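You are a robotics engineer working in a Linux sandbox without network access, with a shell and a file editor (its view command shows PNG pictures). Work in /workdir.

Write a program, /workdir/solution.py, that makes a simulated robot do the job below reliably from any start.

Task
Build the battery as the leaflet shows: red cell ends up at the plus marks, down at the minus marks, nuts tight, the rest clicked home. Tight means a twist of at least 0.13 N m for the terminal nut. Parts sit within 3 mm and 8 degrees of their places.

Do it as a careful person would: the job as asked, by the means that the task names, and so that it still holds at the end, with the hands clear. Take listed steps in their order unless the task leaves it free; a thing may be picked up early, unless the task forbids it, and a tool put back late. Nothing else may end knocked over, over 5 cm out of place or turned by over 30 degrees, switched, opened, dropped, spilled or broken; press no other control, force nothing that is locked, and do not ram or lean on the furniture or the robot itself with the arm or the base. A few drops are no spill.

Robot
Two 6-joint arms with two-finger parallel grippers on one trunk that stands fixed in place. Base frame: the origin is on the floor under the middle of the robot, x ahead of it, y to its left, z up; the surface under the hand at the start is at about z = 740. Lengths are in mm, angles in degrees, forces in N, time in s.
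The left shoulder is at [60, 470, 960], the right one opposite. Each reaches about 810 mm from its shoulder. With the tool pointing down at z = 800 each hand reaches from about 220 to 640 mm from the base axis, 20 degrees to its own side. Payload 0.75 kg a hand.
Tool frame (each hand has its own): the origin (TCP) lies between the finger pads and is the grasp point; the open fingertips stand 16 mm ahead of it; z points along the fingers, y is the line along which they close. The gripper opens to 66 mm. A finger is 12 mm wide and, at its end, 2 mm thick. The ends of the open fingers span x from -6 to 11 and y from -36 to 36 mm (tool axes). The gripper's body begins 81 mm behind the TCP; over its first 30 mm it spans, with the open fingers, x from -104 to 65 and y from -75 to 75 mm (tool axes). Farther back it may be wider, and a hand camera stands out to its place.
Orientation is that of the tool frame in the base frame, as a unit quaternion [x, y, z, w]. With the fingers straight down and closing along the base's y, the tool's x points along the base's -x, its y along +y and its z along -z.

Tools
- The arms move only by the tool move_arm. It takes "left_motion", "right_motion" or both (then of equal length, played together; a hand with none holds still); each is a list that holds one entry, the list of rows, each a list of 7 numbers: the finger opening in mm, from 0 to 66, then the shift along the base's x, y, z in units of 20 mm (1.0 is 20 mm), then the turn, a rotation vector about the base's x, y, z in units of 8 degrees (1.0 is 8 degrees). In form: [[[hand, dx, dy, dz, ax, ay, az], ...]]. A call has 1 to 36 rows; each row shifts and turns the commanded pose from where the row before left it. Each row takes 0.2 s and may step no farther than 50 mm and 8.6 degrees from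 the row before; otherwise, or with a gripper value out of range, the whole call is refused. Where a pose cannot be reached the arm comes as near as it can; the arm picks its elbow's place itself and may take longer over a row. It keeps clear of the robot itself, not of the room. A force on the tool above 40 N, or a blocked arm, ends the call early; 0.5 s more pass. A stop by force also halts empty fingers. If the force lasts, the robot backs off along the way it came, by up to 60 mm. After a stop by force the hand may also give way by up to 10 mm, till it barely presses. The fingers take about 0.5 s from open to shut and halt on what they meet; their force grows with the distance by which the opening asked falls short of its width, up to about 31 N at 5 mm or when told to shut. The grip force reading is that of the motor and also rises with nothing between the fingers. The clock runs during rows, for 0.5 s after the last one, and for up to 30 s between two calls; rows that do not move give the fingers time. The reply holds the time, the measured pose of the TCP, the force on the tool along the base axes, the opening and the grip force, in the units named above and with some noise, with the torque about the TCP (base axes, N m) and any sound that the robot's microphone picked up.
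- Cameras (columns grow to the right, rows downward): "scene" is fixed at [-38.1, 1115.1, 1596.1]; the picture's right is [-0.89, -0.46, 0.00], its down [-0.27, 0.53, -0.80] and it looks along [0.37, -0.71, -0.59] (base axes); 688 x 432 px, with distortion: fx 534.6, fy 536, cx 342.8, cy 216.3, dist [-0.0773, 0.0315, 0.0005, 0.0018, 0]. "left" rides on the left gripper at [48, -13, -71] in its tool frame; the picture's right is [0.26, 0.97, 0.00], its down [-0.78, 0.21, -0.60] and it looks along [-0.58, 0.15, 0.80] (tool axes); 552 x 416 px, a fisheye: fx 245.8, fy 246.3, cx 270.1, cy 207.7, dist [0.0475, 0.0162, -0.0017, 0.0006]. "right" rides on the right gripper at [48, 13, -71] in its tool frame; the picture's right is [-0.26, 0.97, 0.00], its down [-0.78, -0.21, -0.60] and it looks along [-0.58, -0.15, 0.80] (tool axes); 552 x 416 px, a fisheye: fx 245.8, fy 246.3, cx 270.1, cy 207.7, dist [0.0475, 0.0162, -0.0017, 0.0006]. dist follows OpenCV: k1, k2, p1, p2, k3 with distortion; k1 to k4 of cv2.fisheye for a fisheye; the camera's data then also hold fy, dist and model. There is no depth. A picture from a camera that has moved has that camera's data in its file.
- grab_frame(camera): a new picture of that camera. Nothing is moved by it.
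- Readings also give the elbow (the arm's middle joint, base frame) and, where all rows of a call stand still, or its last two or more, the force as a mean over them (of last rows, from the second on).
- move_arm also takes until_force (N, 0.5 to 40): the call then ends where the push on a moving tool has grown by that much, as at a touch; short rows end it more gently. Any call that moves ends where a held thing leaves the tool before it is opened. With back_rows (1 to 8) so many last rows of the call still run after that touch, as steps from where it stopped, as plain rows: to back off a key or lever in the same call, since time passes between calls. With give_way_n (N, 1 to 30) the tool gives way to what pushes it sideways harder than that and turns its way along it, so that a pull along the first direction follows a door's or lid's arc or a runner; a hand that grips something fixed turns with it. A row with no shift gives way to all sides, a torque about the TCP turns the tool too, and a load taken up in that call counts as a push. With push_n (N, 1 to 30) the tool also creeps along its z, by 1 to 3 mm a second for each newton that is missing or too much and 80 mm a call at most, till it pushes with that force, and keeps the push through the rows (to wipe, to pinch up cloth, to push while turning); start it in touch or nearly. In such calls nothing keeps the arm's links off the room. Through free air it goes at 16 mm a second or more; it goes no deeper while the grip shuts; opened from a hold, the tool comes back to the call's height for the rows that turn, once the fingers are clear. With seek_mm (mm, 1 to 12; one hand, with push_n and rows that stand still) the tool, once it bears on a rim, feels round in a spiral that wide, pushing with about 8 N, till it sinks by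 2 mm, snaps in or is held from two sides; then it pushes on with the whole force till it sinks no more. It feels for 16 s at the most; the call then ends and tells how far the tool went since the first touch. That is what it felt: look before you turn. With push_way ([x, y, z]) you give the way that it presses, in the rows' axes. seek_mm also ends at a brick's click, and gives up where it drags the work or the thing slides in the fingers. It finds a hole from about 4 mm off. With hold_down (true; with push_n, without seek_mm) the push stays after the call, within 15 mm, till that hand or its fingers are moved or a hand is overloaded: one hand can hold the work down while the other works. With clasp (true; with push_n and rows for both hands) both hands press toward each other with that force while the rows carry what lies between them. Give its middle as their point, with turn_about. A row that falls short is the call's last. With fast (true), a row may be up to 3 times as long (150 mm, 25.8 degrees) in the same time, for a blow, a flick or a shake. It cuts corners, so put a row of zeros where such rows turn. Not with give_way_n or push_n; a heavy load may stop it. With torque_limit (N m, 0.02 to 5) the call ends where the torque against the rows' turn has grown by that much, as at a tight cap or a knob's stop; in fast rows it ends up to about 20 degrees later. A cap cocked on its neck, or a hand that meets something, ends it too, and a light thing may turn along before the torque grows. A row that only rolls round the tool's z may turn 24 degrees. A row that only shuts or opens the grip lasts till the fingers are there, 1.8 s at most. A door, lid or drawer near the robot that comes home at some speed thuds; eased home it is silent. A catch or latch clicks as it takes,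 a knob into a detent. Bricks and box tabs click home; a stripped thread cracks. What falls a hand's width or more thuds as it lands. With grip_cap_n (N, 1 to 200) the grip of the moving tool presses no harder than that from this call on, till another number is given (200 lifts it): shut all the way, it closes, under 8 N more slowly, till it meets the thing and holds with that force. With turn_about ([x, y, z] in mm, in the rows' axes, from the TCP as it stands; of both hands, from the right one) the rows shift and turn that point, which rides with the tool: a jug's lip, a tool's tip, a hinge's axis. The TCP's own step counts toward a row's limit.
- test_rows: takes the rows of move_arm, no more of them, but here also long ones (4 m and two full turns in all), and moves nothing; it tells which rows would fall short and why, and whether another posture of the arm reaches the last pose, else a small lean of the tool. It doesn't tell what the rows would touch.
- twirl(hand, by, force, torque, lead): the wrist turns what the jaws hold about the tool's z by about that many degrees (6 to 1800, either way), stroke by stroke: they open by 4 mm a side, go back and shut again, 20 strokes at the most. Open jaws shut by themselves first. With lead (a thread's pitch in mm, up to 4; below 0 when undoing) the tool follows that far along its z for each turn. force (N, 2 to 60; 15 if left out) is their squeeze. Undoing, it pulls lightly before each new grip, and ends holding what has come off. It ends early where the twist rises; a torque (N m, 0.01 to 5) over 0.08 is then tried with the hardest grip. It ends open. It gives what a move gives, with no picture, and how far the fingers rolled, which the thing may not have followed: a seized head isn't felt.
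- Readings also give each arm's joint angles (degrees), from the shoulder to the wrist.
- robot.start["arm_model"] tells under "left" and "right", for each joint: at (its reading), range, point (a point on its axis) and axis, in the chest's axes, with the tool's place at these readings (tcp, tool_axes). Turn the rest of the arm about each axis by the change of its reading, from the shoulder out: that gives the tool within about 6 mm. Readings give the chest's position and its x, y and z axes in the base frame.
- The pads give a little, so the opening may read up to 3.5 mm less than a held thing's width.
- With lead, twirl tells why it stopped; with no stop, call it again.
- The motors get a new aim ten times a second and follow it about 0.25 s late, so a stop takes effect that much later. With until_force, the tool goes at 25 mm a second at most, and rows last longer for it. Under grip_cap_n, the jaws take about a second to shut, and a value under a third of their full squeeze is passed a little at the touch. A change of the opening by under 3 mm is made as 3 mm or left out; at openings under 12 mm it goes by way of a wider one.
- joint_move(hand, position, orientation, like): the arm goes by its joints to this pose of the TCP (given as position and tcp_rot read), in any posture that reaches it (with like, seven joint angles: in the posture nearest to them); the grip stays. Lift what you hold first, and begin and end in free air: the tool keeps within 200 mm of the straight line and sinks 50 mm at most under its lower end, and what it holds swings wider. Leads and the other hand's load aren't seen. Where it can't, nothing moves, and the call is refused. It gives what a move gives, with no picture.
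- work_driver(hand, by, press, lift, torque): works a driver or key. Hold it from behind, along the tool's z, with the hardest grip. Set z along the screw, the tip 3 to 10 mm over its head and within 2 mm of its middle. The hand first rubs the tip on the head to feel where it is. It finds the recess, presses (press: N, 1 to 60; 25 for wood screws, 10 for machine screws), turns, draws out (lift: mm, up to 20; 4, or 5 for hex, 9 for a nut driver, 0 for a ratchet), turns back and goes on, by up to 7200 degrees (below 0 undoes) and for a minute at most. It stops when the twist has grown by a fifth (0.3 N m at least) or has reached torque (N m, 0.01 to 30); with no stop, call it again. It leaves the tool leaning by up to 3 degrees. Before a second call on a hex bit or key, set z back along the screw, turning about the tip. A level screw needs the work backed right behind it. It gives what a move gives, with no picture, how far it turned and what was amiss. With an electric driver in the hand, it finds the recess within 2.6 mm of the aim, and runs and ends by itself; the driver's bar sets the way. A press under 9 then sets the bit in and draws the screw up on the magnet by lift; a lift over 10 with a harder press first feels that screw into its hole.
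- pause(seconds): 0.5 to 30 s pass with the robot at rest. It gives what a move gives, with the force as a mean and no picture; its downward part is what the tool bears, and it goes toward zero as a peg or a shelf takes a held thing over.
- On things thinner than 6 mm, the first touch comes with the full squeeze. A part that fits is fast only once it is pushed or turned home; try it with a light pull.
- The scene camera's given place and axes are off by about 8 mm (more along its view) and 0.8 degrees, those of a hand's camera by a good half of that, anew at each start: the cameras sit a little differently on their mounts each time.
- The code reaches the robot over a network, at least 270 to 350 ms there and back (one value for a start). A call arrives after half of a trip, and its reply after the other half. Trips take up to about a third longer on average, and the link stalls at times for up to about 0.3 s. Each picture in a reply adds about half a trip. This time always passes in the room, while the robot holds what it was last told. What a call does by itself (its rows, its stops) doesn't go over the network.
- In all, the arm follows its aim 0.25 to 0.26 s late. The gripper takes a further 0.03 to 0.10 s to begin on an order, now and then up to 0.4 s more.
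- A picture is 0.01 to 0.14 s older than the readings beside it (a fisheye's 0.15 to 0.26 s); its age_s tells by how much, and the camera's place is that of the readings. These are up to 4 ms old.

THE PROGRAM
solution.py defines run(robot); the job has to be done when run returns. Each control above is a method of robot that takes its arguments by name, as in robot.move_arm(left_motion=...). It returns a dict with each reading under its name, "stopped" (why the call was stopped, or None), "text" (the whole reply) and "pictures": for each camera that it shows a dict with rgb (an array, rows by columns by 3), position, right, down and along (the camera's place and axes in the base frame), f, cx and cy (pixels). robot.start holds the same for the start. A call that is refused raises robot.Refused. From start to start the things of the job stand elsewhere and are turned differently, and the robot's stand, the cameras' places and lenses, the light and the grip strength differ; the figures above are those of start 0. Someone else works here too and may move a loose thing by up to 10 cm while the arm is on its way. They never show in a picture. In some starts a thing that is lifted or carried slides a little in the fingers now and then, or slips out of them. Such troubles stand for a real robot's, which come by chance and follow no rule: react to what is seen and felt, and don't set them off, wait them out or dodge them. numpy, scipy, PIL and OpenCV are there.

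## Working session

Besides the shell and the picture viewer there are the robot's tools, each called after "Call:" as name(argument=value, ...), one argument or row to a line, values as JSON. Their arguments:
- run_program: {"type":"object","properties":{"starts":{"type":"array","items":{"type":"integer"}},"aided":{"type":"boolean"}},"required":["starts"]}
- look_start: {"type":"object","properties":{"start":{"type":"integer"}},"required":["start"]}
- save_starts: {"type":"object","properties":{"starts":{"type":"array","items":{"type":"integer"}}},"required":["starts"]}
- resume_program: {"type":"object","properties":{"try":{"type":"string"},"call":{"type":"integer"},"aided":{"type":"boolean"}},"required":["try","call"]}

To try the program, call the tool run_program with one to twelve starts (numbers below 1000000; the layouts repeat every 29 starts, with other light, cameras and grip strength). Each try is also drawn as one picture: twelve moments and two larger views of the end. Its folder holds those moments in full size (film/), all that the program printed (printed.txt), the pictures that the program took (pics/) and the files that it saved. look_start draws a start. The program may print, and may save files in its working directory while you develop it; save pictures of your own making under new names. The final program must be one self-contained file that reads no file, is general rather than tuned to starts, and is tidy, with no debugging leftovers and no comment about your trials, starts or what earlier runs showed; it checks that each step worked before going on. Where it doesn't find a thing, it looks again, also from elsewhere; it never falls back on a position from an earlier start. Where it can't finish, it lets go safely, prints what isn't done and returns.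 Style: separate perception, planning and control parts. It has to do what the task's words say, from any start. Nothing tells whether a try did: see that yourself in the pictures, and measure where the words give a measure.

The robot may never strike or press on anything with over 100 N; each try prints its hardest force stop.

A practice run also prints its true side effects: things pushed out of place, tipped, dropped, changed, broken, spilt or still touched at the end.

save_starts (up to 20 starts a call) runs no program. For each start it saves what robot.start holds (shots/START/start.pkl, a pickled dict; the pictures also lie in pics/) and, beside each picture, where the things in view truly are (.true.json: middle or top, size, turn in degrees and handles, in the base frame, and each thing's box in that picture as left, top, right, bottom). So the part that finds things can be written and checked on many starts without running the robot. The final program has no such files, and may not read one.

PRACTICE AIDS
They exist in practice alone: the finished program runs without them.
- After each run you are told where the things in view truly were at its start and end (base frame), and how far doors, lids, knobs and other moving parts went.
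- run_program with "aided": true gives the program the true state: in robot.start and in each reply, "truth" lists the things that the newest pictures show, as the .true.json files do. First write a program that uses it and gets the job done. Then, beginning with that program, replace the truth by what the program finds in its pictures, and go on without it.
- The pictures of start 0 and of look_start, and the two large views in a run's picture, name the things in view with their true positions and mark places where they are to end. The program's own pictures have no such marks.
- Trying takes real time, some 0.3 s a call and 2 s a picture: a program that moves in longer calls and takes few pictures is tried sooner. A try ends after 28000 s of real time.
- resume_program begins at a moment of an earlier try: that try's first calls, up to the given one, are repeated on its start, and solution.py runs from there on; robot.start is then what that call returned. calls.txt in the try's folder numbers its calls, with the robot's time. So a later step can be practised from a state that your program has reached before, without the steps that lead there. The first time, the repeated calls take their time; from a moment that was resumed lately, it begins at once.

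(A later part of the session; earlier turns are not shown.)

```bash
cd /workdir; cat src/50_planning.py src/55_layout.py
```

```text
# ======================================================================================
# PLANNING 1: holds, stances and routes of the hands
# ======================================================================================

SAFE_HEIGHT = TALLEST + 12
TRUNK_FRONT, TRUNK_TOP, LEAFLET_FOOT = 192.0, 852.0, 710.0
TRUNK = Solid.box((-100, TRUNK_FRONT - 20), (-400, 400), (0, TRUNK_TOP - 20))
MEETING_POINT = np.array([370.0, 0.0, 975.0])
PASS_COST, PUT_DOWN_COST = 5.0, 10.0
JOINT_MARGIN = np.array([4, 2.5, 4, 4, 4, 4])
OTHER = {"left": "right", "right": "left"}

Hold = collections.namedtuple("Hold", "tool width cost")
Stance = collections.namedtuple("Stance", "cost side hold tool opening")
Passing = collections.namedtuple("Passing", "cost frame hold")
Pull = collections.namedtuple("Pull", "cost side tool way")
NO_STANCE = Stance(math.inf, None, None, None, None)


def cheapest(options, default=NO_STANCE):
    return min(options, key=lambda option: option.cost, default=default)


def tips_at(point, rot):
    return pose(point - rot @ TIP, rot)


@functools.cache
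def holds_of(kind):
    """The tool's poses in a part's frame from which it can take the part."""
    holds = []
    for pinch in kind.pinches:
        for lean, roll in itertools.product(pinch.leans, (0, 180) if len(kind.twins) == 1 else (0,)):
            rot = turn(pinch.axis * lean) @ turn_onto(EY, pinch.axis) @ DOWN @ turn(EZ * roll)
            tool = tips_at(pinch.point + rot[:, 2] * (4 - 2.5 * abs(math.sin(math.radians(2 * lean)))), rot)
            body = [solid.distance(carry(inverse(tool), kind.corners)).min() for solid in HAND_BODY]
            if min(body) > 6:
                holds.append(Hold(tool, pinch.width, pinch.cost))
    return holds


def strain(side, tool):
    """How awkward a pose is for an arm; infinite if it cannot take the pose and lift from it."""
    span = max(norm(wrist_of(side, tool) + lift * EZ) for lift in (0, 35))
    if span > LONGEST_SPAN - 3:
        return math.inf
    x, _, z = carry(tool, hand_points(50)).T
    if ((x < TRUNK_FRONT) & (z < TRUNK_TOP)).any():
        return math.inf
    q = joints_for(side, tool)
    if not within_limits(q, JOINT_MARGIN) or q[4] < 12 or span < 200:
        return math.inf
    return (0.05 * max(span - 540, 0) + 0.02 * max(300 - span, 0) + 0.1 * max(30 - q[4], 0)
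            + 0.02 * max(abs(q[3]) - 60, 0) + 0.004 * abs(q[5])
            + 0.15 * max((x - 0.25 * (z - TABLE)).max() - LEAFLET_FOOT, 0))


class Room:
    """Tells how crowded the hand would be: by known solids, and by what the pictures do not show to be free.

    own holds the solids of the part that the hand is after, failed the poses in which it had no luck.
    """

    def __init__(self, table, solids, own=(), failed=()):
        self.table, self.solids, self.own, self.failed = table, list(solids), list(own), list(failed)

    def blocked(self, points):
        unknown = np.flatnonzero(points[:, 2] < TABLE + TALLEST)
        unknown = unknown[distance_to(self.solids + self.own, points[unknown]) > 3]
        blocked = np.zeros(len(points), bool)
        blocked[unknown] = ~self.table.free(points[unknown] + 2 * EZ)
        return blocked

    def crowding(self, tools, opening):
        hand = hand_points(round(opening))
        points = np.concatenate([carry(tool, hand) for tool in tools])
        clearance = np.minimum(distance_to(self.solids, points), points[:, 2] - TABLE + 2).reshape(len(tools), -1)
        clearance = (clearance - 0.06 * (TIP[2] - hand[:, 2])).min(1)
        cost = np.where(clearance < 0, math.inf, 0.7 * np.maximum(3 - clearance, 0))
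        possible = np.repeat(clearance >= 0, len(hand))
        blocked = np.zeros(len(points))
        blocked[possible] = self.blocked(points[possible])
        for failed in self.failed:
            cost += [3 * all(norm(off) < 25 for off in gap(failed, tool)) for tool in tools]
        return cost + 0.8 * blocked.reshape(len(tools), -1).sum(1)


def from_above(tool):
    return tool[2, 2] < -0.45 and abs(tool[2, 1]) < 0.45


def best_stance(side, hold, frames, room, spares, cant=0):
    """The best way for an arm to have a hold on a part at one of these poses, its fingers open by a spare.

    With a cant the hand also leans sideways, and the part squares itself as the fingers shut.
    """
    tools = [turned_about(hold.tool, turn(hold.tool[:3, 0] * cant), carry(hold.tool, 10 * EZ))] * len(frames)
    tools = list(filter(from_above, map(np.matmul, frames, tools)))
    costs = np.array([strain(side, tool) + 0.04 * angle_between(tool[:3, 2], -EZ) + hold.cost for tool in tools])
    tools, costs = list(itertools.compress(tools, costs < math.inf)), costs[costs < math.inf]
    options = []
    for rank, spare in enumerate(spares if tools else ()):
        opening = min(hold.width + spare, OPEN)
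        totals = costs + room.crowding(tools, opening) + rank + 0.2 * abs(cant)
        options.append(Stance(totals.min(), side, hold, tools[totals.argmin()], opening))
    return cheapest(options)


def twins_at(kind, frame):
    return [frame @ twin for twin in kind.twins]


def outline_of(kind, frame):
    """Points all over what a part covers of the table."""
    low, high = kind.corners.min(0), kind.corners.max(0)
    spans = [np.linspace(a, b, 2 + int(b - a) // 12) for a, b in zip(low, high)]
    points = carry(frame, list(itertools.product(*spans)))
    return np.unique(np.round(points[:, :2]), axis=0)


def hands_clash(first, second):
    """Whether two hands with these holds on one part come too near each other, open or shut."""
    for (one, other), spare in itertools.product(((first, second), (second, first)), (0, 12)):
        points = carry(inverse(other.tool) @ one.tool, hand_points(round(one.width + spare)))
        if (distance_to(finger_solids(other.width), points).min() < 1.5 or distance_to(HAND_BODY, points).min() < 15):
            return True
    return False


def best_meeting(side, kind, hold, other_hold):
    """The best pose in the air at which the other hand can take a part over, and its hold."""
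    options = []
    for twin in kind.twins[::3] if kind.is_round else kind.twins:
        second = other_hold._replace(tool=twin @ other_hold.tool)
        ways = hold.tool[:3, 2], second.tool[:3, 2]
        if angle_between(*ways) < 115 or hands_clash(hold, second):
            continue
        middle = (hold.tool[:3, 3] + second.tool[:3, 3]) / 2
        for roll in range(0, 360, 30):
            rot = turn(EY * roll) @ turn_onto(ways[0] - ways[1], -SIGN[side] * EY)
            frame = pose(MEETING_POINT - rot @ middle, rot)
            cost = 0.02 * (180 - angle_between(*ways))
            for who, tool in ((side, frame @ hold.tool), (OTHER[side], frame @ second.tool)):
                cost += strain(who, tool) + 3 * max(tool[2, 2], 0) + 0.02 * kind.radius * abs(tool[2, 0])
            options.append(Passing(cost, frame, second))
    return cheapest(options, Passing(math.inf, None, None))


class Ways:
    """The ways on to a seat from a hold: straight there, or through the other hand."""

    def __init__(self, seat, housing, room):
        self.seat, self.room = seat, room
        self.frames = twins_at(seat.kind, shifted(housing @ seat.pose, seat.release * EZ))
        self.ends = {side: sorted((self.direct(side, hold) for hold in holds_of(seat.kind)), key=lambda end: end.cost)
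                     for side in SIDES}

    def direct(self, side, hold):
        lean = angle_between((self.frames[0] @ hold.tool)[:3, 2], -EZ)
        if lean > self.seat.most_lean:
            return NO_STANCE
        stance = best_stance(side, hold, self.frames, self.room, (6,))
        cost = stance.cost + 0.04 * lean
        if self.seat.kind is CELL:
            sight = angle_between(carry(hold.tool, nominal_mount(side)[:3, 3]) - CELL.middle, self.seat.pose[2, :3])
            cost += 0.7 * max(17 - sight, 0)
        return stance._replace(cost=cost)

    def next_holds(self, side):
        """The arms and holds with which the part should be taken again after this arm has put it down."""
        ends = [end for ends in self.ends.values() for end in ends if end.cost < math.inf]
        usable = [end for end in ends if put_down_cost(self.seat.kind, end.hold, -0.6) < math.inf]
        return sorted(usable, key=lambda end: end.cost - 0.5 * (end.side == side))[:6]

    def passing(self, side, hold):
        options = []
        for end in self.ends[OTHER[side]][:3]:
            if end.cost < math.inf:
                meeting = best_meeting(side, self.seat.kind, hold, end.hold)
                options.append(meeting._replace(cost=meeting.cost + end.cost + PASS_COST))
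        return cheapest(options, Passing(math.inf, None, None))

    def cost(self, side, hold):
        direct = self.direct(side, hold).cost
        if direct < PASS_COST:
            return direct
        return min(direct, self.passing(side, hold).cost, PUT_DOWN_COST + put_down_cost(self.seat.kind, hold))


def rests_for(kind, hold, steep=-0.69):
    """The rests, with their costs, in which a hand with this hold can have a part on the table."""
    rests = [(rest @ twin, cost) for rest, cost in kind.rests for twin in kind.twins]
    return [(rest, cost) for rest, cost in rests if (rest @ hold.tool)[2, 2] < steep and abs((rest @ hold.tool)[2, 1]) < 0.1]


def put_down_cost(kind, hold, steep=-0.69):
    return min((cost for _, cost in rests_for(kind, hold, steep)), default=math.inf)


def plan_pick(kind, frame, room, onward):
    """The best stance for taking a part; onward(side, hold) is the cost of what follows."""
    stances = [best_stance(side, hold, twins_at(kind, frame), room, (14, 9), cant) for side in SIDES
               for hold in holds_of(kind) for cant in ((0, -5, 5, -10, 10) if kind.is_long else (0,))]
    best, onward_costs = NO_STANCE, {}
    for stance in sorted(stances, key=lambda stance: stance.cost):
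        if stance.cost < best.cost:
            key = stance.side, id(stance.hold)
            if key not in onward_costs:
                onward_costs[key] = onward(stance.side, stance.hold)
            best = cheapest([best, stance._replace(cost=stance.cost + onward_costs[key])])
    return best


def plan_touch(point, room, sides=SIDES):
    """The best stance for the shut fingertips at a point, from above."""
    frames = [flat_pose(point, yaw) for yaw in range(0, 360, 15)]
    holds = [Hold(tips_at(0 * EZ, turn(EY * lean) @ DOWN), 0, 0.05 * abs(lean)) for lean in range(-45, 46, 15)]
    return cheapest(best_stance(side, hold, frames, room, (0,)) for side in sides for hold in holds)


def plan_pull(kind, frame, room):
    """Where shut fingertips can press on a long part that is out of reach, and which way they slide it."""
    top = kind.solids[0].corners[:, 2].max()
    stance = cheapest(plan_touch(carry(frame, [x, y, top + 4]), room) for x in (-40, -14, 14, 40) for y in (-12.85, 12.85))
    if not stance.side:
        return stance
    side, outline, options = stance.side, np.insert(outline_of(kind, frame), 2, TABLE + 2, 1), []
    for angle, length in itertools.product(range(-60, 61, 20), (40, 60, 80, 100)):
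        way = length * bearing(heading(SHOULDER[side] - frame[:3, 3]) + angle)
        tools = [twin @ hold.tool for twin in twins_at(kind, shifted(frame, way)) for hold in holds_of(kind)]
        far = norm((frame[:3, 3] + way - SHOULDER[side])[:2]) - 600
        cost = min([strain(side, tool) for tool in tools if tool[2, 2] < -0.75] + [5 + 0.05 * far])
        cost += sum(0.2 * room.blocked(outline + share * way).sum() for share in (0.4, 0.8, 1.2))
        cost += room.crowding([shifted(stance.tool, way)], 0)[0] + 0.02 * length
        options.append(Pull(cost, side, shifted(stance.tool, -4 * EZ), way))
    return cheapest(options)


def raised(side, tool, outline):
    """The pose lifted until the hand and its load clear everything on the table."""
    return within_reach(side, shifted(tool, max(TABLE + SAFE_HEIGHT - carry(tool, outline)[:, 2].min(), 0) * EZ))


def plan_route(side, q, target, outline):
    """Joint angles up to the safe height, across and straight down to a pose."""
    start, path = forward(side, q), [q]
    if raised(side, start, outline)[2, 3] > start[2, 3] + 3:
        path += straight_path(side, q, raised(side, start, outline), 25)
    above = raised(side, target, outline)
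    for q in joint_path(side, path[-1], joints_for(side, above)):
        path.append(joints_for(side, raised(side, forward(side, q), outline), q))
    if above[2, 3] > target[2, 3] + 0.5:
        path += straight_path(side, path[-1], target, 25)
    return path[1:]


def plan_view(side, mount, q, target, outline, solids, before, distance):
    """A safe pose from which the hand's camera sees a point past the solids, unlike the camera's poses before."""
    options, around = [], target + grid(20, 20 * EX, 20 * EY)
    solids = [solid for solid in solids + [TRUNK] if solid.distance(target) > 12]
    for lean, roll, slant in itertools.product((0, 15, 30, 45), range(0, 360, 45), (18, 28)):
        rot = turn(EZ * heading(target - SHOULDER[side])) @ turn(-EY * lean) @ DOWN @ turn(EZ * roll)
        ray = rot @ turn(-EY * slant) @ unit([0, 0.1 * SIGN[side], 1])
        if ray[2] > -0.5:
            continue
        tool = pose(target - ray * distance - rot @ mount[:3, 3], rot)
        back = max(TABLE + SAFE_HEIGHT - carry(tool, outline)[:, 2].min(), 0) / -ray[2]
        tool = shifted(tool, -ray * back)
        cost = (0.3 * strain(side, tool) + 0.02 * back + 0.05 * max(angle_between(ray, -EZ) - 22, 0) + 0.01 * lean
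                + 0.004 * np.abs(joints_for(side, tool) - q).max() + 0.02 * slant)
        if cost < math.inf:
            cost += 8 * np.mean(np.any([solid.hides(carry(tool, mount[:3, 3]), around, 0) for solid in solids], 0))
        for eye in before:
            cost += 0.1 * max(35 - angle_between(ray, target - eye[:3, 3]), 0)
            cost += 0.03 * max(70 - norm(gap(eye, tool @ mount)[1]), 0)
        options.append(Stance(cost, side, None, tool, OPEN))
    return cheapest(options)


# ======================================================================================
# PLANNING 2: where to build, and where to put a part down
# ======================================================================================

PLAN_STEP = 5.0
PLAN_ORIGIN = np.array([150.0, -600.0])
PLAN_SIZE = (100, 241)


class FloorPlan:
    """A map of the table with the distance from each place to what is not known to be free."""

    def __init__(self, room, ignore=(), avoid=()):
        cells = np.indices(PLAN_SIZE).reshape(2, -1).T * PLAN_STEP + PLAN_ORIGIN
        points = np.column_stack([cells, np.full(len(cells), TABLE + 3)])
        free = room.table.free(points) | (distance_to(room.own, points) < 12)
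        for at, radius in ignore:
            free |= np.linalg.norm(cells - at[:2], axis=1) < radius
        free &= (distance_to(room.solids + list(avoid), points) > 0) & (cells[:, 0] > TABLE_X[0])
        free = cv2.morphologyEx(free.reshape(PLAN_SIZE).astype(np.uint8), cv2.MORPH_CLOSE, np.ones((2, 2), np.uint8))
        self.cells = cells
        self.distances = cv2.distanceTransform(np.pad(free, 1), cv2.DIST_L2, 5)[1:-1, 1:-1] * PLAN_STEP

    def clearance(self, points):
        index = np.clip(np.round((points[..., :2] - PLAN_ORIGIN) / PLAN_STEP).astype(int), 0, np.array(PLAN_SIZE) - 1)
        return self.distances[index[..., 0], index[..., 1]]


def footprint(frame, margin):
    return Solid.box((-91 - margin, 91 + margin), (-27.5 - margin, 27.5 + margin), (-5, TALLEST)).moved(frame)


def reach_cost(frame, sides):
    """How hard the seats are to reach with the housing at a pose; sides tells which arm brings each kind."""
    leaning = FUSE_SEAT.pose @ tips_at(12 * EZ, turn(EY * 45) @ DOWN)
    cost = min(min(1.5 * strain(side, shifted(frame @ leaning, -12 * EX)) + 2 * (side != sides.get(FUSE, side))
                   for side in SIDES), 30)
    for seat in SEATS:
        at = carry(frame, seat.pose[:3, 3])
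        distances = {side: norm((at - SHOULDER[side])[:2]) for side in SIDES}
        distance = max(distances.values()) if seat.kind not in sides else distances[sides[seat.kind]]
        cost += 0.01 * max(distance - 500, 0) + 0.06 * max(distance - 555, 0)
        cost += 0.2 * max(TRUNK_FRONT + 62 - at[0], 0) + 0.008 * max(TRUNK_FRONT + 120 - at[0], 0)
    return cost


def building_sites(plan, loose, sides):
    """Poses for the housing within reach of both arms, best first, with the loose parts that lie in the way."""
    sites = []
    for yaw in range(-110, 111, 10):
        outline = outline_of(HOUSING, flat_pose((0, 0, 0), yaw))
        for x, y in itertools.product(range(270, 400, 10), range(-80, 81, 10)):
            clearance = plan.clearance(outline + [x, y]).min()
            if clearance < 10:
                continue
            frame = flat_pose((x, y, TABLE), yaw)
            gaps = [np.linalg.norm(outline + [x, y] - at[:2], axis=1).min() - kind.radius * 0.7 for kind, at in loose]
            in_way = [part for part, room in zip(loose, gaps) if room < 25]
            cost = (reach_cost(frame, sides) + 0.06 * max(35 - clearance, 0) + 3 * len(in_way)
                    + 0.03 * sum(50 - room for room in gaps if 25 <= room < 50))
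            sites.append((cost, frame, in_way))
    return sorted(sites, key=lambda site: site[0])


def plan_put_down(side, kind, hold, room, plan, next_holds=()):
    """A stance for setting a held part on a free spot, so that it can be taken again with one of next_holds."""
    rests = rests_for(kind, hold)
    if not rests:
        return NO_STANCE
    rest = min(rests, key=lambda option: option[1] + (option[0] @ hold.tool)[2, 2])[0]

    def onward(frame):
        tools = [(end, twin @ end.hold.tool) for end in next_holds for twin in twins_at(kind, frame)[::1 + 2 * kind.is_round]]
        return min([end.cost + strain(end.side, tool) for end, tool in tools if from_above(tool)] + [20])

    sides = [side] + [end.side for end in next_holds[:1]]
    distances = np.max([np.linalg.norm(plan.cells - SHOULDER[who][:2], axis=1) for who in sides], 0)
    spare = plan.distances.ravel() - kind.radius
    costs = (0.01 * np.abs(distances - 420) + 0.1 * np.maximum(distances - 560, 0) + 0.1 * np.maximum(35 - spare, 0)
             + 0.1 * np.maximum(300 - plan.cells[:, 0], 0) + np.where(spare < 5, math.inf, 0))
    options = []
    for _ in range(5):
        spot, cost = plan.cells[costs.argmin()], costs.min()
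        for frame in (flat_pose([*spot, TABLE], yaw) @ rest for yaw in range(0, 360, 20)):
            stance = best_stance(side, hold, [frame], room, (10,))
            if stance.side:
                options.append(stance._replace(cost=stance.cost + cost + onward(frame)))
        costs[np.linalg.norm(plan.cells - spot, axis=1) < 40] = math.inf
    return cheapest(options)
```

```bash
cd /workdir; cat src/60_arm_control.py src/70_skills.py
```

```text
# ======================================================================================
# CONTROL 1: the arms
# ======================================================================================

ROW_SHIFT, ROW_TURN, MOST_ROWS = 20.0, 8.0, 36
LIGHT_JOINTS = [0, 3, 4, 5]
JOINT_STIFFNESS = np.array([0.75, 4.6, 4.0, 1.4, 0.65, 0.18])  # N m a degree

Load = collections.namedtuple("Load", "kind pose width")


def give_of(side, q):
    """How far each joint's command lies from its reading at rest (sag), and the friction around that."""
    load = max(0.0, (norm(arm_frames(side, q)[1][3, :2] - SHOULDER[side][:2]) - 110) / 285)
    return np.array([0, -load, -0.38, 0, -0.1, 0]), np.array([0.24, 0.2 + 0.34 * load, 0.36, 0.12, 0.1, 0.16])


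def strain_for(side, q, force, point):
    """How far each joint's command must lie beyond the joint for a point of the tool to exert a force."""
    tool, points, axes = arm_frames(side, q)
    return np.cross(axes, carry(tool, point) - points) @ force / 1000 / JOINT_STIFFNESS


class Trouble(Exception):
    """A step did not work."""


class Arm:
    """One arm. Poses given to it and taken from it are true ones: the motors' offsets are allowed for.

    Each joint rests short of its command by its sag and, against the way it last went, by its friction.
    The commanded pose (aim) is adrift after a call that was stopped or that moved the hand by itself.
    """

    def __init__(self, rig, side):
        self.rig, self.side = rig, side
        self.mount, self.mat = nominal_mount(side), None
        self.offsets, self.bias, self.strain = np.zeros(6), np.zeros(6), np.zeros(6)
        self.opening, self.load, self.parked, self.adrift = OPEN, None, False, True
        self.read(rig.reply)
        self.aim = self.reading

    def read(self, reply):
        def value(name):
            return np.array(reply[f"{self.side}_{name}"], float)

        self.reading = pose(value("position"), Rotation.from_quat(value("tcp_rot")).as_matrix())
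        flip = -SIGN[self.side]
        self.told = value("joint angles")
        told = self.told[[0, 1, 3, 4, 5, 6]] * [flip, 1, 1, flip, 1, flip]
        solved = joints_for(self.side, self.reading, told)
        self.motors = told if np.abs(solved - told).max() > 1.5 else solved
        self.width = float(value("grip_width"))
        self.force = value("mean force" if f"{self.side}_mean force" in reply else "force")
        self.moment = value("moment")

    @property
    def joints(self):
        return self.motors + self.offsets

    @property
    def tool(self):
        return forward(self.side, self.joints)

    @property
    def outline(self):
        """Points of the hand and its load, in the tool's frame."""
        points = hand_points(round(self.width))
        return np.vstack([points, carry(self.load.pose, self.load.kind.corners)]) if self.load else points

    @property
    def hold(self):
        return Hold(inverse(self.load.pose), self.load.width + 1, 0)

    def load_solids(self):
        return placed(self.load.kind.solids, self.tool @ self.load.pose) if self.load else []

    def lead(self):
        """By how much each joint's command lies beyond its reading, less the sag and the strain."""
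        commanded = joints_for(self.side, self.aim, self.motors)
        return commanded - self.motors - give_of(self.side, self.joints)[0] - self.bias - self.strain

    def commands(self, path, exact, strain):
        """Commanded poses that make the joints follow a path in spite of sag and friction.

        The motors ignore a very short last step, so an exact path ends with a swing of the
        command that stays within the shoulder's friction.
        """
        last, aims = self.joints, []
        way = np.clip(self.lead() / give_of(self.side, last)[1], -1, 1)
        for q, extra in zip(path, np.linspace(self.strain, strain, len(path) + 1)[1:]):
            moving = np.abs(q - last) > 0.05
            way, last = np.where(moving, np.sign(q - last), way), np.where(moving, q, last)
            sag, friction = give_of(self.side, q)
            aims.append(q - self.offsets + sag + self.bias + way * friction + extra)
        if exact:
            aims.insert(-1, aims[-1] - np.eye(6)[1] * math.copysign(2 * friction[1], way[1]))
            aims.insert(-2, aims[-1])
        return [forward(self.side, q) for q in aims]

    def rows(self, poses, still):
        rows, last = [], self.aim
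        for frame in poses:
            shift, spin = gap(last, frame)
            count = max(1, math.ceil(norm(shift) / 49), math.ceil(norm(spin) / 8.5))
            rows += [[self.opening, *(shift / count / ROW_SHIFT), *(spin / count / ROW_TURN)]] * count
            last = frame
        rows += [[self.opening] + [0] * 6] * still
        return [[float(x) for x in row] for row in rows]

    def lose_aim(self):
        self.aim, self.strain, self.adrift = self.reading, np.zeros(6), True

    def send(self, poses, still=0, **options):
        """Plays the commanded poses; tells whether they all ran."""
        rows = self.rows(poses, still)
        calls = math.ceil(len(rows) / MOST_ROWS)
        for part in np.array_split(np.array(rows), calls):
            reply = self.rig.call("move_arm", **{f"{self.side}_motion": [part.tolist()]}, **options)
            if reply["stopped"] or "out of reach" in reply["text"]:
                self.lose_aim()
                return False
        self.aim = poses[-1] if poses else self.aim
        return True

    def follow(self, path, free=True, still=0, force=(0, 0, 0), point=TIP, **options):
        """Goes along a joint path, by its end exerting a force. In free air it learns from where it comes to rest."""
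        strain = strain_for(self.side, path[-1], np.array(force, float), point)
        aims = self.commands(path, free, strain)
        self.strain, self.parked = strain, False
        done = self.send(aims, still, **options)
        if done and free and not self.adrift:
            lead, friction = self.lead(), give_of(self.side, self.joints)[1]
            self.bias = np.clip(self.bias + lead - np.clip(lead, -friction, friction), -1, 1)
        return done

    def line_to(self, target, step=30.0):
        return straight_path(self.side, self.joints, target, step)

    def bear(self, force, point=TIP, rows=6):
        """Stays where it is and brings its downward push to so many newtons."""
        return self.follow([self.joints] * rows, False, 2, -force * EZ, point)

    def settle(self, target, within=0.7, point=TIP, way=-EZ, tries=3):
        """Goes straight to a pose in free air, and puts a point of the tool exactly on its line along way."""
        across = np.eye(3) - 0.8 * np.outer(way, way)
        for _ in range(tries):
            tool = self.tool
            off, spin = carry(target, point) - carry(tool, point), gap(tool, target)[1]
            if norm(across @ off) < within and norm(spin) < 0.3 + within:
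                break
            if not self.follow(self.line_to(target, 20)):
                raise Trouble(f"the {self.side} hand was stopped")

    def grip(self, opening):
        self.opening = float(np.clip(opening, 0, OPEN))
        self.send([], 1)
        return self.width

    def look(self, blinds=True):
        picture = self.rig.robot.grab_frame(camera=self.side)["pictures"][self.side]
        mat = mat_colour(picture["rgb"])
        if mat is not None:
            self.mat = mat if self.mat is None else 0.7 * self.mat + 0.3 * mat
        tool = self.tool
        return View(picture, tool @ self.mount, MAT_COLOUR if self.mat is None else self.mat,
                    placed(finger_solids(self.width), tool) if blinds else (), self.side, self.motors)

    def sync(self):
        """Makes the commanded pose a known one again; the hand must be in free air."""
        frame = within_reach(self.side, forward(self.side, self.motors + give_of(self.side, self.joints)[0]))
        self.rig.call("joint_move", hand=self.side, position=frame[:3, 3].tolist(),
                      orientation=Rotation.from_matrix(frame[:3, :3]).as_quat().tolist(), like=self.told.tolist())
        self.aim, self.adrift = frame, False

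    def find_camera(self):
        shots = []
        for opening in (22, 45, OPEN):
            self.opening = opening
            self.send([], 3)
            shots.append((self.look(), self.width))
        mount = find_mount(self.side, shots)
        if mount is not None:
            self.mount = mount
        return mount is not None


class Rig:
    """The robot with its two arms, its last reply and the number of clicks heard."""

    def __init__(self, robot):
        self.robot, self.reply, self.clicks = robot, robot.start, 0
        self.arms = {side: Arm(self, side) for side in SIDES}

    def call(self, name, **arguments):
        try:
            self.reply = getattr(self.robot, name)(**arguments)
        except self.robot.Refused as refusal:
            raise Trouble(f"the robot refused: {refusal}") from refusal
        self.clicks += bool(re.search(r"heard:.*(click|snap)", self.reply["text"]))
        for arm in self.arms.values():
            arm.read(self.reply)
        return self.reply


# ======================================================================================
# CONTROL 2: going, looking, taking and putting down
# ======================================================================================

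SURVEY = ((300, 470, 0), (300, 260, 0), (300, 40, 0), (520, 40, 25), (560, 250, 15), (560, 470, 10))
HOVER = 30.0
SEATED = 2.5


class Hands:
    """Both arms together with what is known of the scene."""

    def __init__(self, robot):
        self.rig, self.scene = Rig(robot), Scene()
        self.arms, self.failed = self.rig.arms, []
        self.housing_known, self.table_known = False, False

    def known_solids(self):
        return (self.scene.assembly_solids() if self.housing_known else []) + self.scene.laid_solids()

    def room(self, own=()):
        return Room(self.scene.table, self.known_solids(), own, self.failed)

    # ---- going

    def check_load(self, arm):
        if arm.load and arm.width < arm.load.width - 4:
            kind, arm.load, self.table_known = arm.load.kind, None, False
            raise Trouble(f"the {kind.name} slipped out of the {arm.side} hand")

    def move(self, arm, path, free=True):
        done = arm.follow(path, free)
        self.check_load(arm)
        if not done:
            raise Trouble(f"the {arm.side} hand was stopped")

    def rise(self, arm):
        """Goes straight up to the safe height, gently at first."""
        top = raised(arm.side, arm.tool, arm.outline)
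        height = top[2, 3] - arm.tool[2, 3]
        if height > 4:
            path = arm.line_to(shifted(arm.tool, min(height, 35) * EZ), 12)
            self.move(arm, path if height < 35 else path[:-2] + straight_path(arm.side, path[-3], top, 30))
        if arm.adrift:
            arm.sync()

    def travel(self, arm, target, opening=None, alone=True):
        if alone:
            self.park(self.arms[OTHER[arm.side]])
        self.rise(arm)
        if opening is not None:
            arm.opening = opening
        self.move(arm, plan_route(arm.side, arm.joints, target, arm.outline))

    def park(self, arm):
        if not arm.parked:
            self.travel(arm, pose([330, 400 * SIGN[arm.side], 975], DOWN), alone=False)
            arm.parked = True

    # ---- looking

    def look(self, arm):
        """A picture that is also kept for the map of the table."""
        view = arm.look()
        self.scene.table.glances.append(Glance(view, self.known_solids() + arm.load_solids()))
        return view

    def look_at(self, arm, target, before=(), distance=185.0):
        stance = plan_view(arm.side, arm.mount, arm.joints, target, arm.outline, self.known_solids(), before, distance)
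        if stance.cost == math.inf:
            raise Trouble("a place is beyond the camera's reach")
        self.travel(arm, stance.tool, None if arm.load else OPEN)
        return self.look(arm)

    def nearest_arm(self, point):
        return min(self.arms.values(), key=lambda arm: norm(point - SHOULDER[arm.side]) + 25 * arm.parked)

    def survey(self, arm, twist=0):
        """Looks all over this arm's side of the table."""
        for x, y, lean in SURVEY:
            at = np.array([x, y * SIGN[arm.side], 985.0])
            roll = wrap(twist + (150 * SIGN[arm.side] if x > 400 else 0), 330)
            rot = turn(EZ * heading(at - SHOULDER[arm.side])) @ turn(-EY * lean) @ DOWN @ turn(EZ * roll)
            self.travel(arm, pose(at, rot), None if arm.load else OPEN)
            self.look(arm)

    def learn_from(self, arm, fit):
        """Takes in a sighting of the housing; returns the housing's pose as this arm sees it now."""
        calibration, seen = self.scene.calibration, inverse(arm.tool) @ fit.pose
        off = offset_of(fit.pose, calibration.housing)
        if norm(off[:2]) > 2.5 + 2.5 * math.sqrt(calibration.doubt(arm.side)[0]):
            calibration.loosen(30)
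        calibration.update(arm.side, arm.motors, seen, fit.covariance)
        trace("housing", arm.side, "%.2f" % fit.support, fit.found, off, "H", calibration.state[12:], "off", calibration.offsets(arm.side))
        for each in self.arms.values():
            each.offsets = calibration.offsets(each.side)
        for view in (glance.view for glance in self.scene.table.glances):
            view.eye = forward(view.side, view.motors + calibration.offsets(view.side)) @ self.arms[view.side].mount
        return arm.tool @ seen

    def see_housing(self, arm, view, others=()):
        """The housing's pose in a view, searched for ever more widely; None if it does not show."""
        for reach, swing in ((0, 0), (30, 8), (110, 32)):
            fit = self.scene.fit_housing(view, reach, swing, arm.load_solids() + list(others))
            if fit.good(0.5, 50):
                return self.learn_from(arm, fit)
            trace("no housing", reach, fit.support, fit.found)
        return None

    def calibrate(self, arm, count):
        """Looks at the housing from several sides; tells how often it showed."""
        eyes, seen = [], 0
        for _ in range(count):
            try:
                view = self.look_at(arm, carry(self.scene.housing, DECK * EZ), eyes, 200)
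            except Trouble:
                break
            eyes.append(view.eye)
            seen += self.see_housing(arm, view) is not None
        return seen

    def locate(self, kind, spot):
        """A part near a spot, fitted in two close views; None if there is none."""
        arm = self.nearest_arm(spot)
        view = self.look_at(arm, np.array([*spot[:2], TABLE + kind.middle[2]]))
        blobs = [at for mark in kind.marks for _, at, _ in self.scene.table.glances[-1].spots(mark)]
        near = sorted((at for at in blobs if norm((at - spot)[:2]) < 20 + 0.6 * kind.radius), key=lambda at: norm(at - spot))
        fit = best_fit(find_part(view, kind, at) for at in near[:2] or [spot])
        trace_fit("look", kind, fit, view)
        if not fit.good(0.45):
            return None
        view = self.look_at(arm, carry(fit.pose, kind.middle), [view.eye])
        fit = max(refit(view, kind, fit), find_part(view, kind, carry(fit.pose, kind.middle), 6), key=lambda f: f.good())
        trace_fit("again", kind, fit, view)
        return fit if fit.good() else None

    def feel_load(self, arm, view):
        """Measures how the part lies in the hand."""
        fit = fit_in_hand(view, arm.tool, arm.load)
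        trace_fit("held", arm.load.kind, fit, view, arm, offset_of(fit.pose, arm.load.pose))
        if fit.good(0.6):
            arm.load = arm.load._replace(pose=fit.pose)
        return fit.good(0.6)

    # ---- taking and putting down

    def close_on(self, arm, kind, frame, hold):
        """Shuts the fingers on a part, which they then centre and square between them."""
        width = arm.grip(0)
        trace("grip", width, hold.width, offset_of(arm.tool, frame @ hold.tool))
        if not hold.width - 4 < width < hold.width + 3:
            arm.grip(hold.width + 12)
            raise Trouble(f"the fingers missed the {kind.name}")
        off = offset_of(frame @ hold.tool, arm.tool) * [1, 0, 1, 0, 1, 0]
        arm.load = Load(kind, nudge(off) @ inverse(hold.tool), width)

    def descend(self, arm, target, within=3.5):
        """Goes down to a pose among things; tells whether nothing held the hand up."""
        for beyond in (0, 2):
            self.move(arm, arm.line_to(shifted(target, -beyond * EZ), 10), False)
            if arm.tool[2, 3] < target[2, 3] + 2:
                break
        return arm.tool[2, 3] < target[2, 3] + within

    def take(self, kind, fit, stance):
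        """Takes a part from the table and lifts it."""
        arm, frame = self.arms[stance.side], levelled(kind, fit)
        twin = min(kind.twins, key=lambda twin: norm(gap(frame @ twin @ stance.hold.tool, stance.tool)[1]))
        grasp = inverse(frame) @ stance.tool
        self.failed.append(stance.tool)
        self.travel(arm, shifted(stance.tool, HOVER * EZ), stance.opening)
        view = self.look(arm)
        fit = refit(view, kind, fit)
        trace_fit("hover", kind, fit, view)
        if not fit.good(0.5) or norm(carry(fit.pose, kind.middle) - carry(frame, kind.middle)) > 9:
            self.table_known = False
            raise Trouble(f"the {kind.name} is no longer where it was")
        frame = levelled(kind, fit)
        target = frame @ grasp
        target[2, 3] += max(TABLE + 0.5 - carry(target, hand_points(round(stance.opening)))[:, 2].min(), 0)
        arm.settle(shifted(target, 18 * EZ), 1.2)
        if not self.descend(arm, target):
            raise Trouble(f"something is in the way at the {kind.name}")
        self.close_on(arm, kind, frame, stance.hold._replace(tool=twin @ stance.hold.tool))
        self.failed.pop()
        self.forget(kind, frame)
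        self.rise(arm)
        self.feel_load(arm, self.look(arm))

    def forget(self, kind, frame, blobs=True):
        """A part leaves this place."""
        if blobs:
            self.scene.table.forget(kind, carry(frame, kind.middle), 4)
        self.scene.laid = [(other, at) for other, at in self.scene.laid if norm(gap(at, frame)[0]) > 15]

    def pull(self, kind, frame, room):
        """Slides a far part nearer with the fingertips; returns about where it is then."""
        pull = plan_pull(kind, frame, room)
        trace("pull", pull.cost, pull.side, pull.tool, pull[-1])
        if pull.cost == math.inf:
            raise Trouble(f"the {kind.name} is out of reach")
        arm = self.arms[pull.side]
        self.failed.append(pull.tool)
        self.travel(arm, shifted(pull.tool, HOVER * EZ), 0)
        arm.settle(shifted(pull.tool, 10 * EZ), 1.5)
        in_hole = self.descend(arm, shifted(pull.tool, -4 * EZ), 1.0)
        force = (0 if in_hole else -4) * EZ
        arm.follow([arm.joints] * 2, False, 1, force)
        trace("pressed", in_hole, gap(pull.tool, arm.tool)[0], arm.force)
        arm.follow(arm.line_to(shifted(arm.tool, pull.way), 5), False, 0, force)
        trace("pulled", gap(pull.tool, arm.tool)[0], arm.force)
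        self.rise(arm)
        self.forget(kind, frame)
        return shifted(frame, pull.way)

    def let_go(self, arm, opening):
        arm.grip(opening)
        arm.load = None

    def put_down(self, arm, tool):
        """Sets the load on the table, at this pose of the tool."""
        load = arm.load
        self.travel(arm, shifted(tool, 20 * EZ))
        frame = tool @ load.pose
        if self.feel_load(arm, arm.look()):
            tool = frame @ inverse(arm.load.pose)
        if not self.descend(arm, shifted(tool, -1.0 * EZ)):
            raise Trouble(f"something lies under the {load.kind.name}")
        frame = arm.tool @ arm.load.pose
        arm.bear(0, rows=1)
        self.let_go(arm, load.width + 11)
        self.rise(arm)
        return frame

    def pass_over(self, giver, passing):
        """The other hand takes the load over in the air."""
        taker, kind, hold = self.arms[OTHER[giver.side]], giver.load.kind, passing.hold
        self.travel(giver, passing.frame @ inverse(giver.load.pose))
        self.feel_load(giver, giver.look())
        frame = giver.tool @ giver.load.pose
        self.travel(taker, frame @ hold.tool @ pose(-70 * EZ), hold.width + 14, alone=False)
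        try:
            self.take_over(taker, giver, kind, frame, hold)
            self.let_go(giver, giver.load.width + 14)
        finally:
            empty = giver if taker.load else taker
            self.move(empty, empty.line_to(empty.tool @ pose(-70 * EZ), 20))
            self.park(empty)
        self.check_load(taker)
        self.feel_load(taker, taker.look())

    def take_over(self, taker, giver, kind, frame, hold):
        for back in (40, 22):
            taker.settle(frame @ hold.tool @ pose(-back * EZ), 1.0, way=taker.tool[:3, 2])
            self.check_load(giver)
            view = taker.look()
            view.blinds += placed(finger_solids(giver.width) + HAND_BODY, giver.tool)
            fit = fit_offered(view, kind, frame, taker.tool)
            trace_fit("offered", kind, fit, view, None, offset_of(fit.pose, frame))
            frame = fit.pose if fit.good(0.6) else frame
        taker.settle(frame @ hold.tool @ pose(-18 * EZ), 1.0, way=taker.tool[:3, 2])
        self.move(taker, taker.line_to(frame @ hold.tool, 10), False)
        self.close_on(taker, kind, frame, hold)

    # ---- parts in the housing

    def inspect(self, arm, seat):
        """How high above its seat a part stands, by up to three views; None if it is not there."""
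        frame, eyes, heights = self.scene.housing @ seat.pose, [], []
        for _ in range(3):
            near = norm(gap(arm.tool, frame)[0]) < 170 and not eyes
            view = self.look(arm) if near else self.look_at(arm, carry(frame, seat.kind.middle), eyes, 165)
            eyes.append(view.eye)
            housing = self.see_housing(arm, view, placed(seat.kind.solids, frame))
            if housing is not None:
                fit = self.scene.fit_in_seat(view, seat, housing)
                trace_fit("seated", seat.kind, fit, view, None, offset_of(fit.pose, housing @ seat.pose))
                if fit.good(0.4, 8):
                    heights.append(gap(housing @ seat.pose, fit.pose)[0][2])
                    if abs(heights[-1]) < SEATED - 0.7:
                        break
        return min(heights, key=abs, default=None)

    def press(self, seat, height, forces):
        """Presses on the top of a part in its seat, ever harder until it clicks; returns the arm that did."""
        corners = carry(seat.pose, seat.kind.corners)
        top = np.array([*seat.pose[:2, 3] + [0, 5.2 * (seat.kind is DISC)], corners[:, 2].max() + height])
        stance = plan_touch(carry(self.scene.housing, top + 4 * EZ), self.room())
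        if stance.cost == math.inf:
            raise Trouble(f"the {seat.name} is out of reach")
        arm, clicks = self.arms[stance.side], self.rig.clicks
        self.travel(arm, shifted(stance.tool, HOVER * EZ), OPEN)
        housing = self.see_housing(arm, arm.look(), placed(seat.kind.solids, self.scene.housing @ seat.pose))
        target = tips_at(carry(self.scene.housing if housing is None else housing, top), stance.tool[:3, :3])
        arm.grip(0)
        arm.settle(shifted(target, 5 * EZ), 0.7)
        self.descend(arm, shifted(target, (-2 - 6 * (seat.kind is SPACER)) * EZ))
        for force in forces:
            if self.rig.clicks == clicks and not arm.adrift:
                arm.bear(force, rows=3)
                trace("press", force, carry(arm.tool, TIP) - carry(target, TIP), arm.force)
        arm.bear(0, rows=2)
        self.rise(arm)
        arm.grip(OPEN)
        return arm
```

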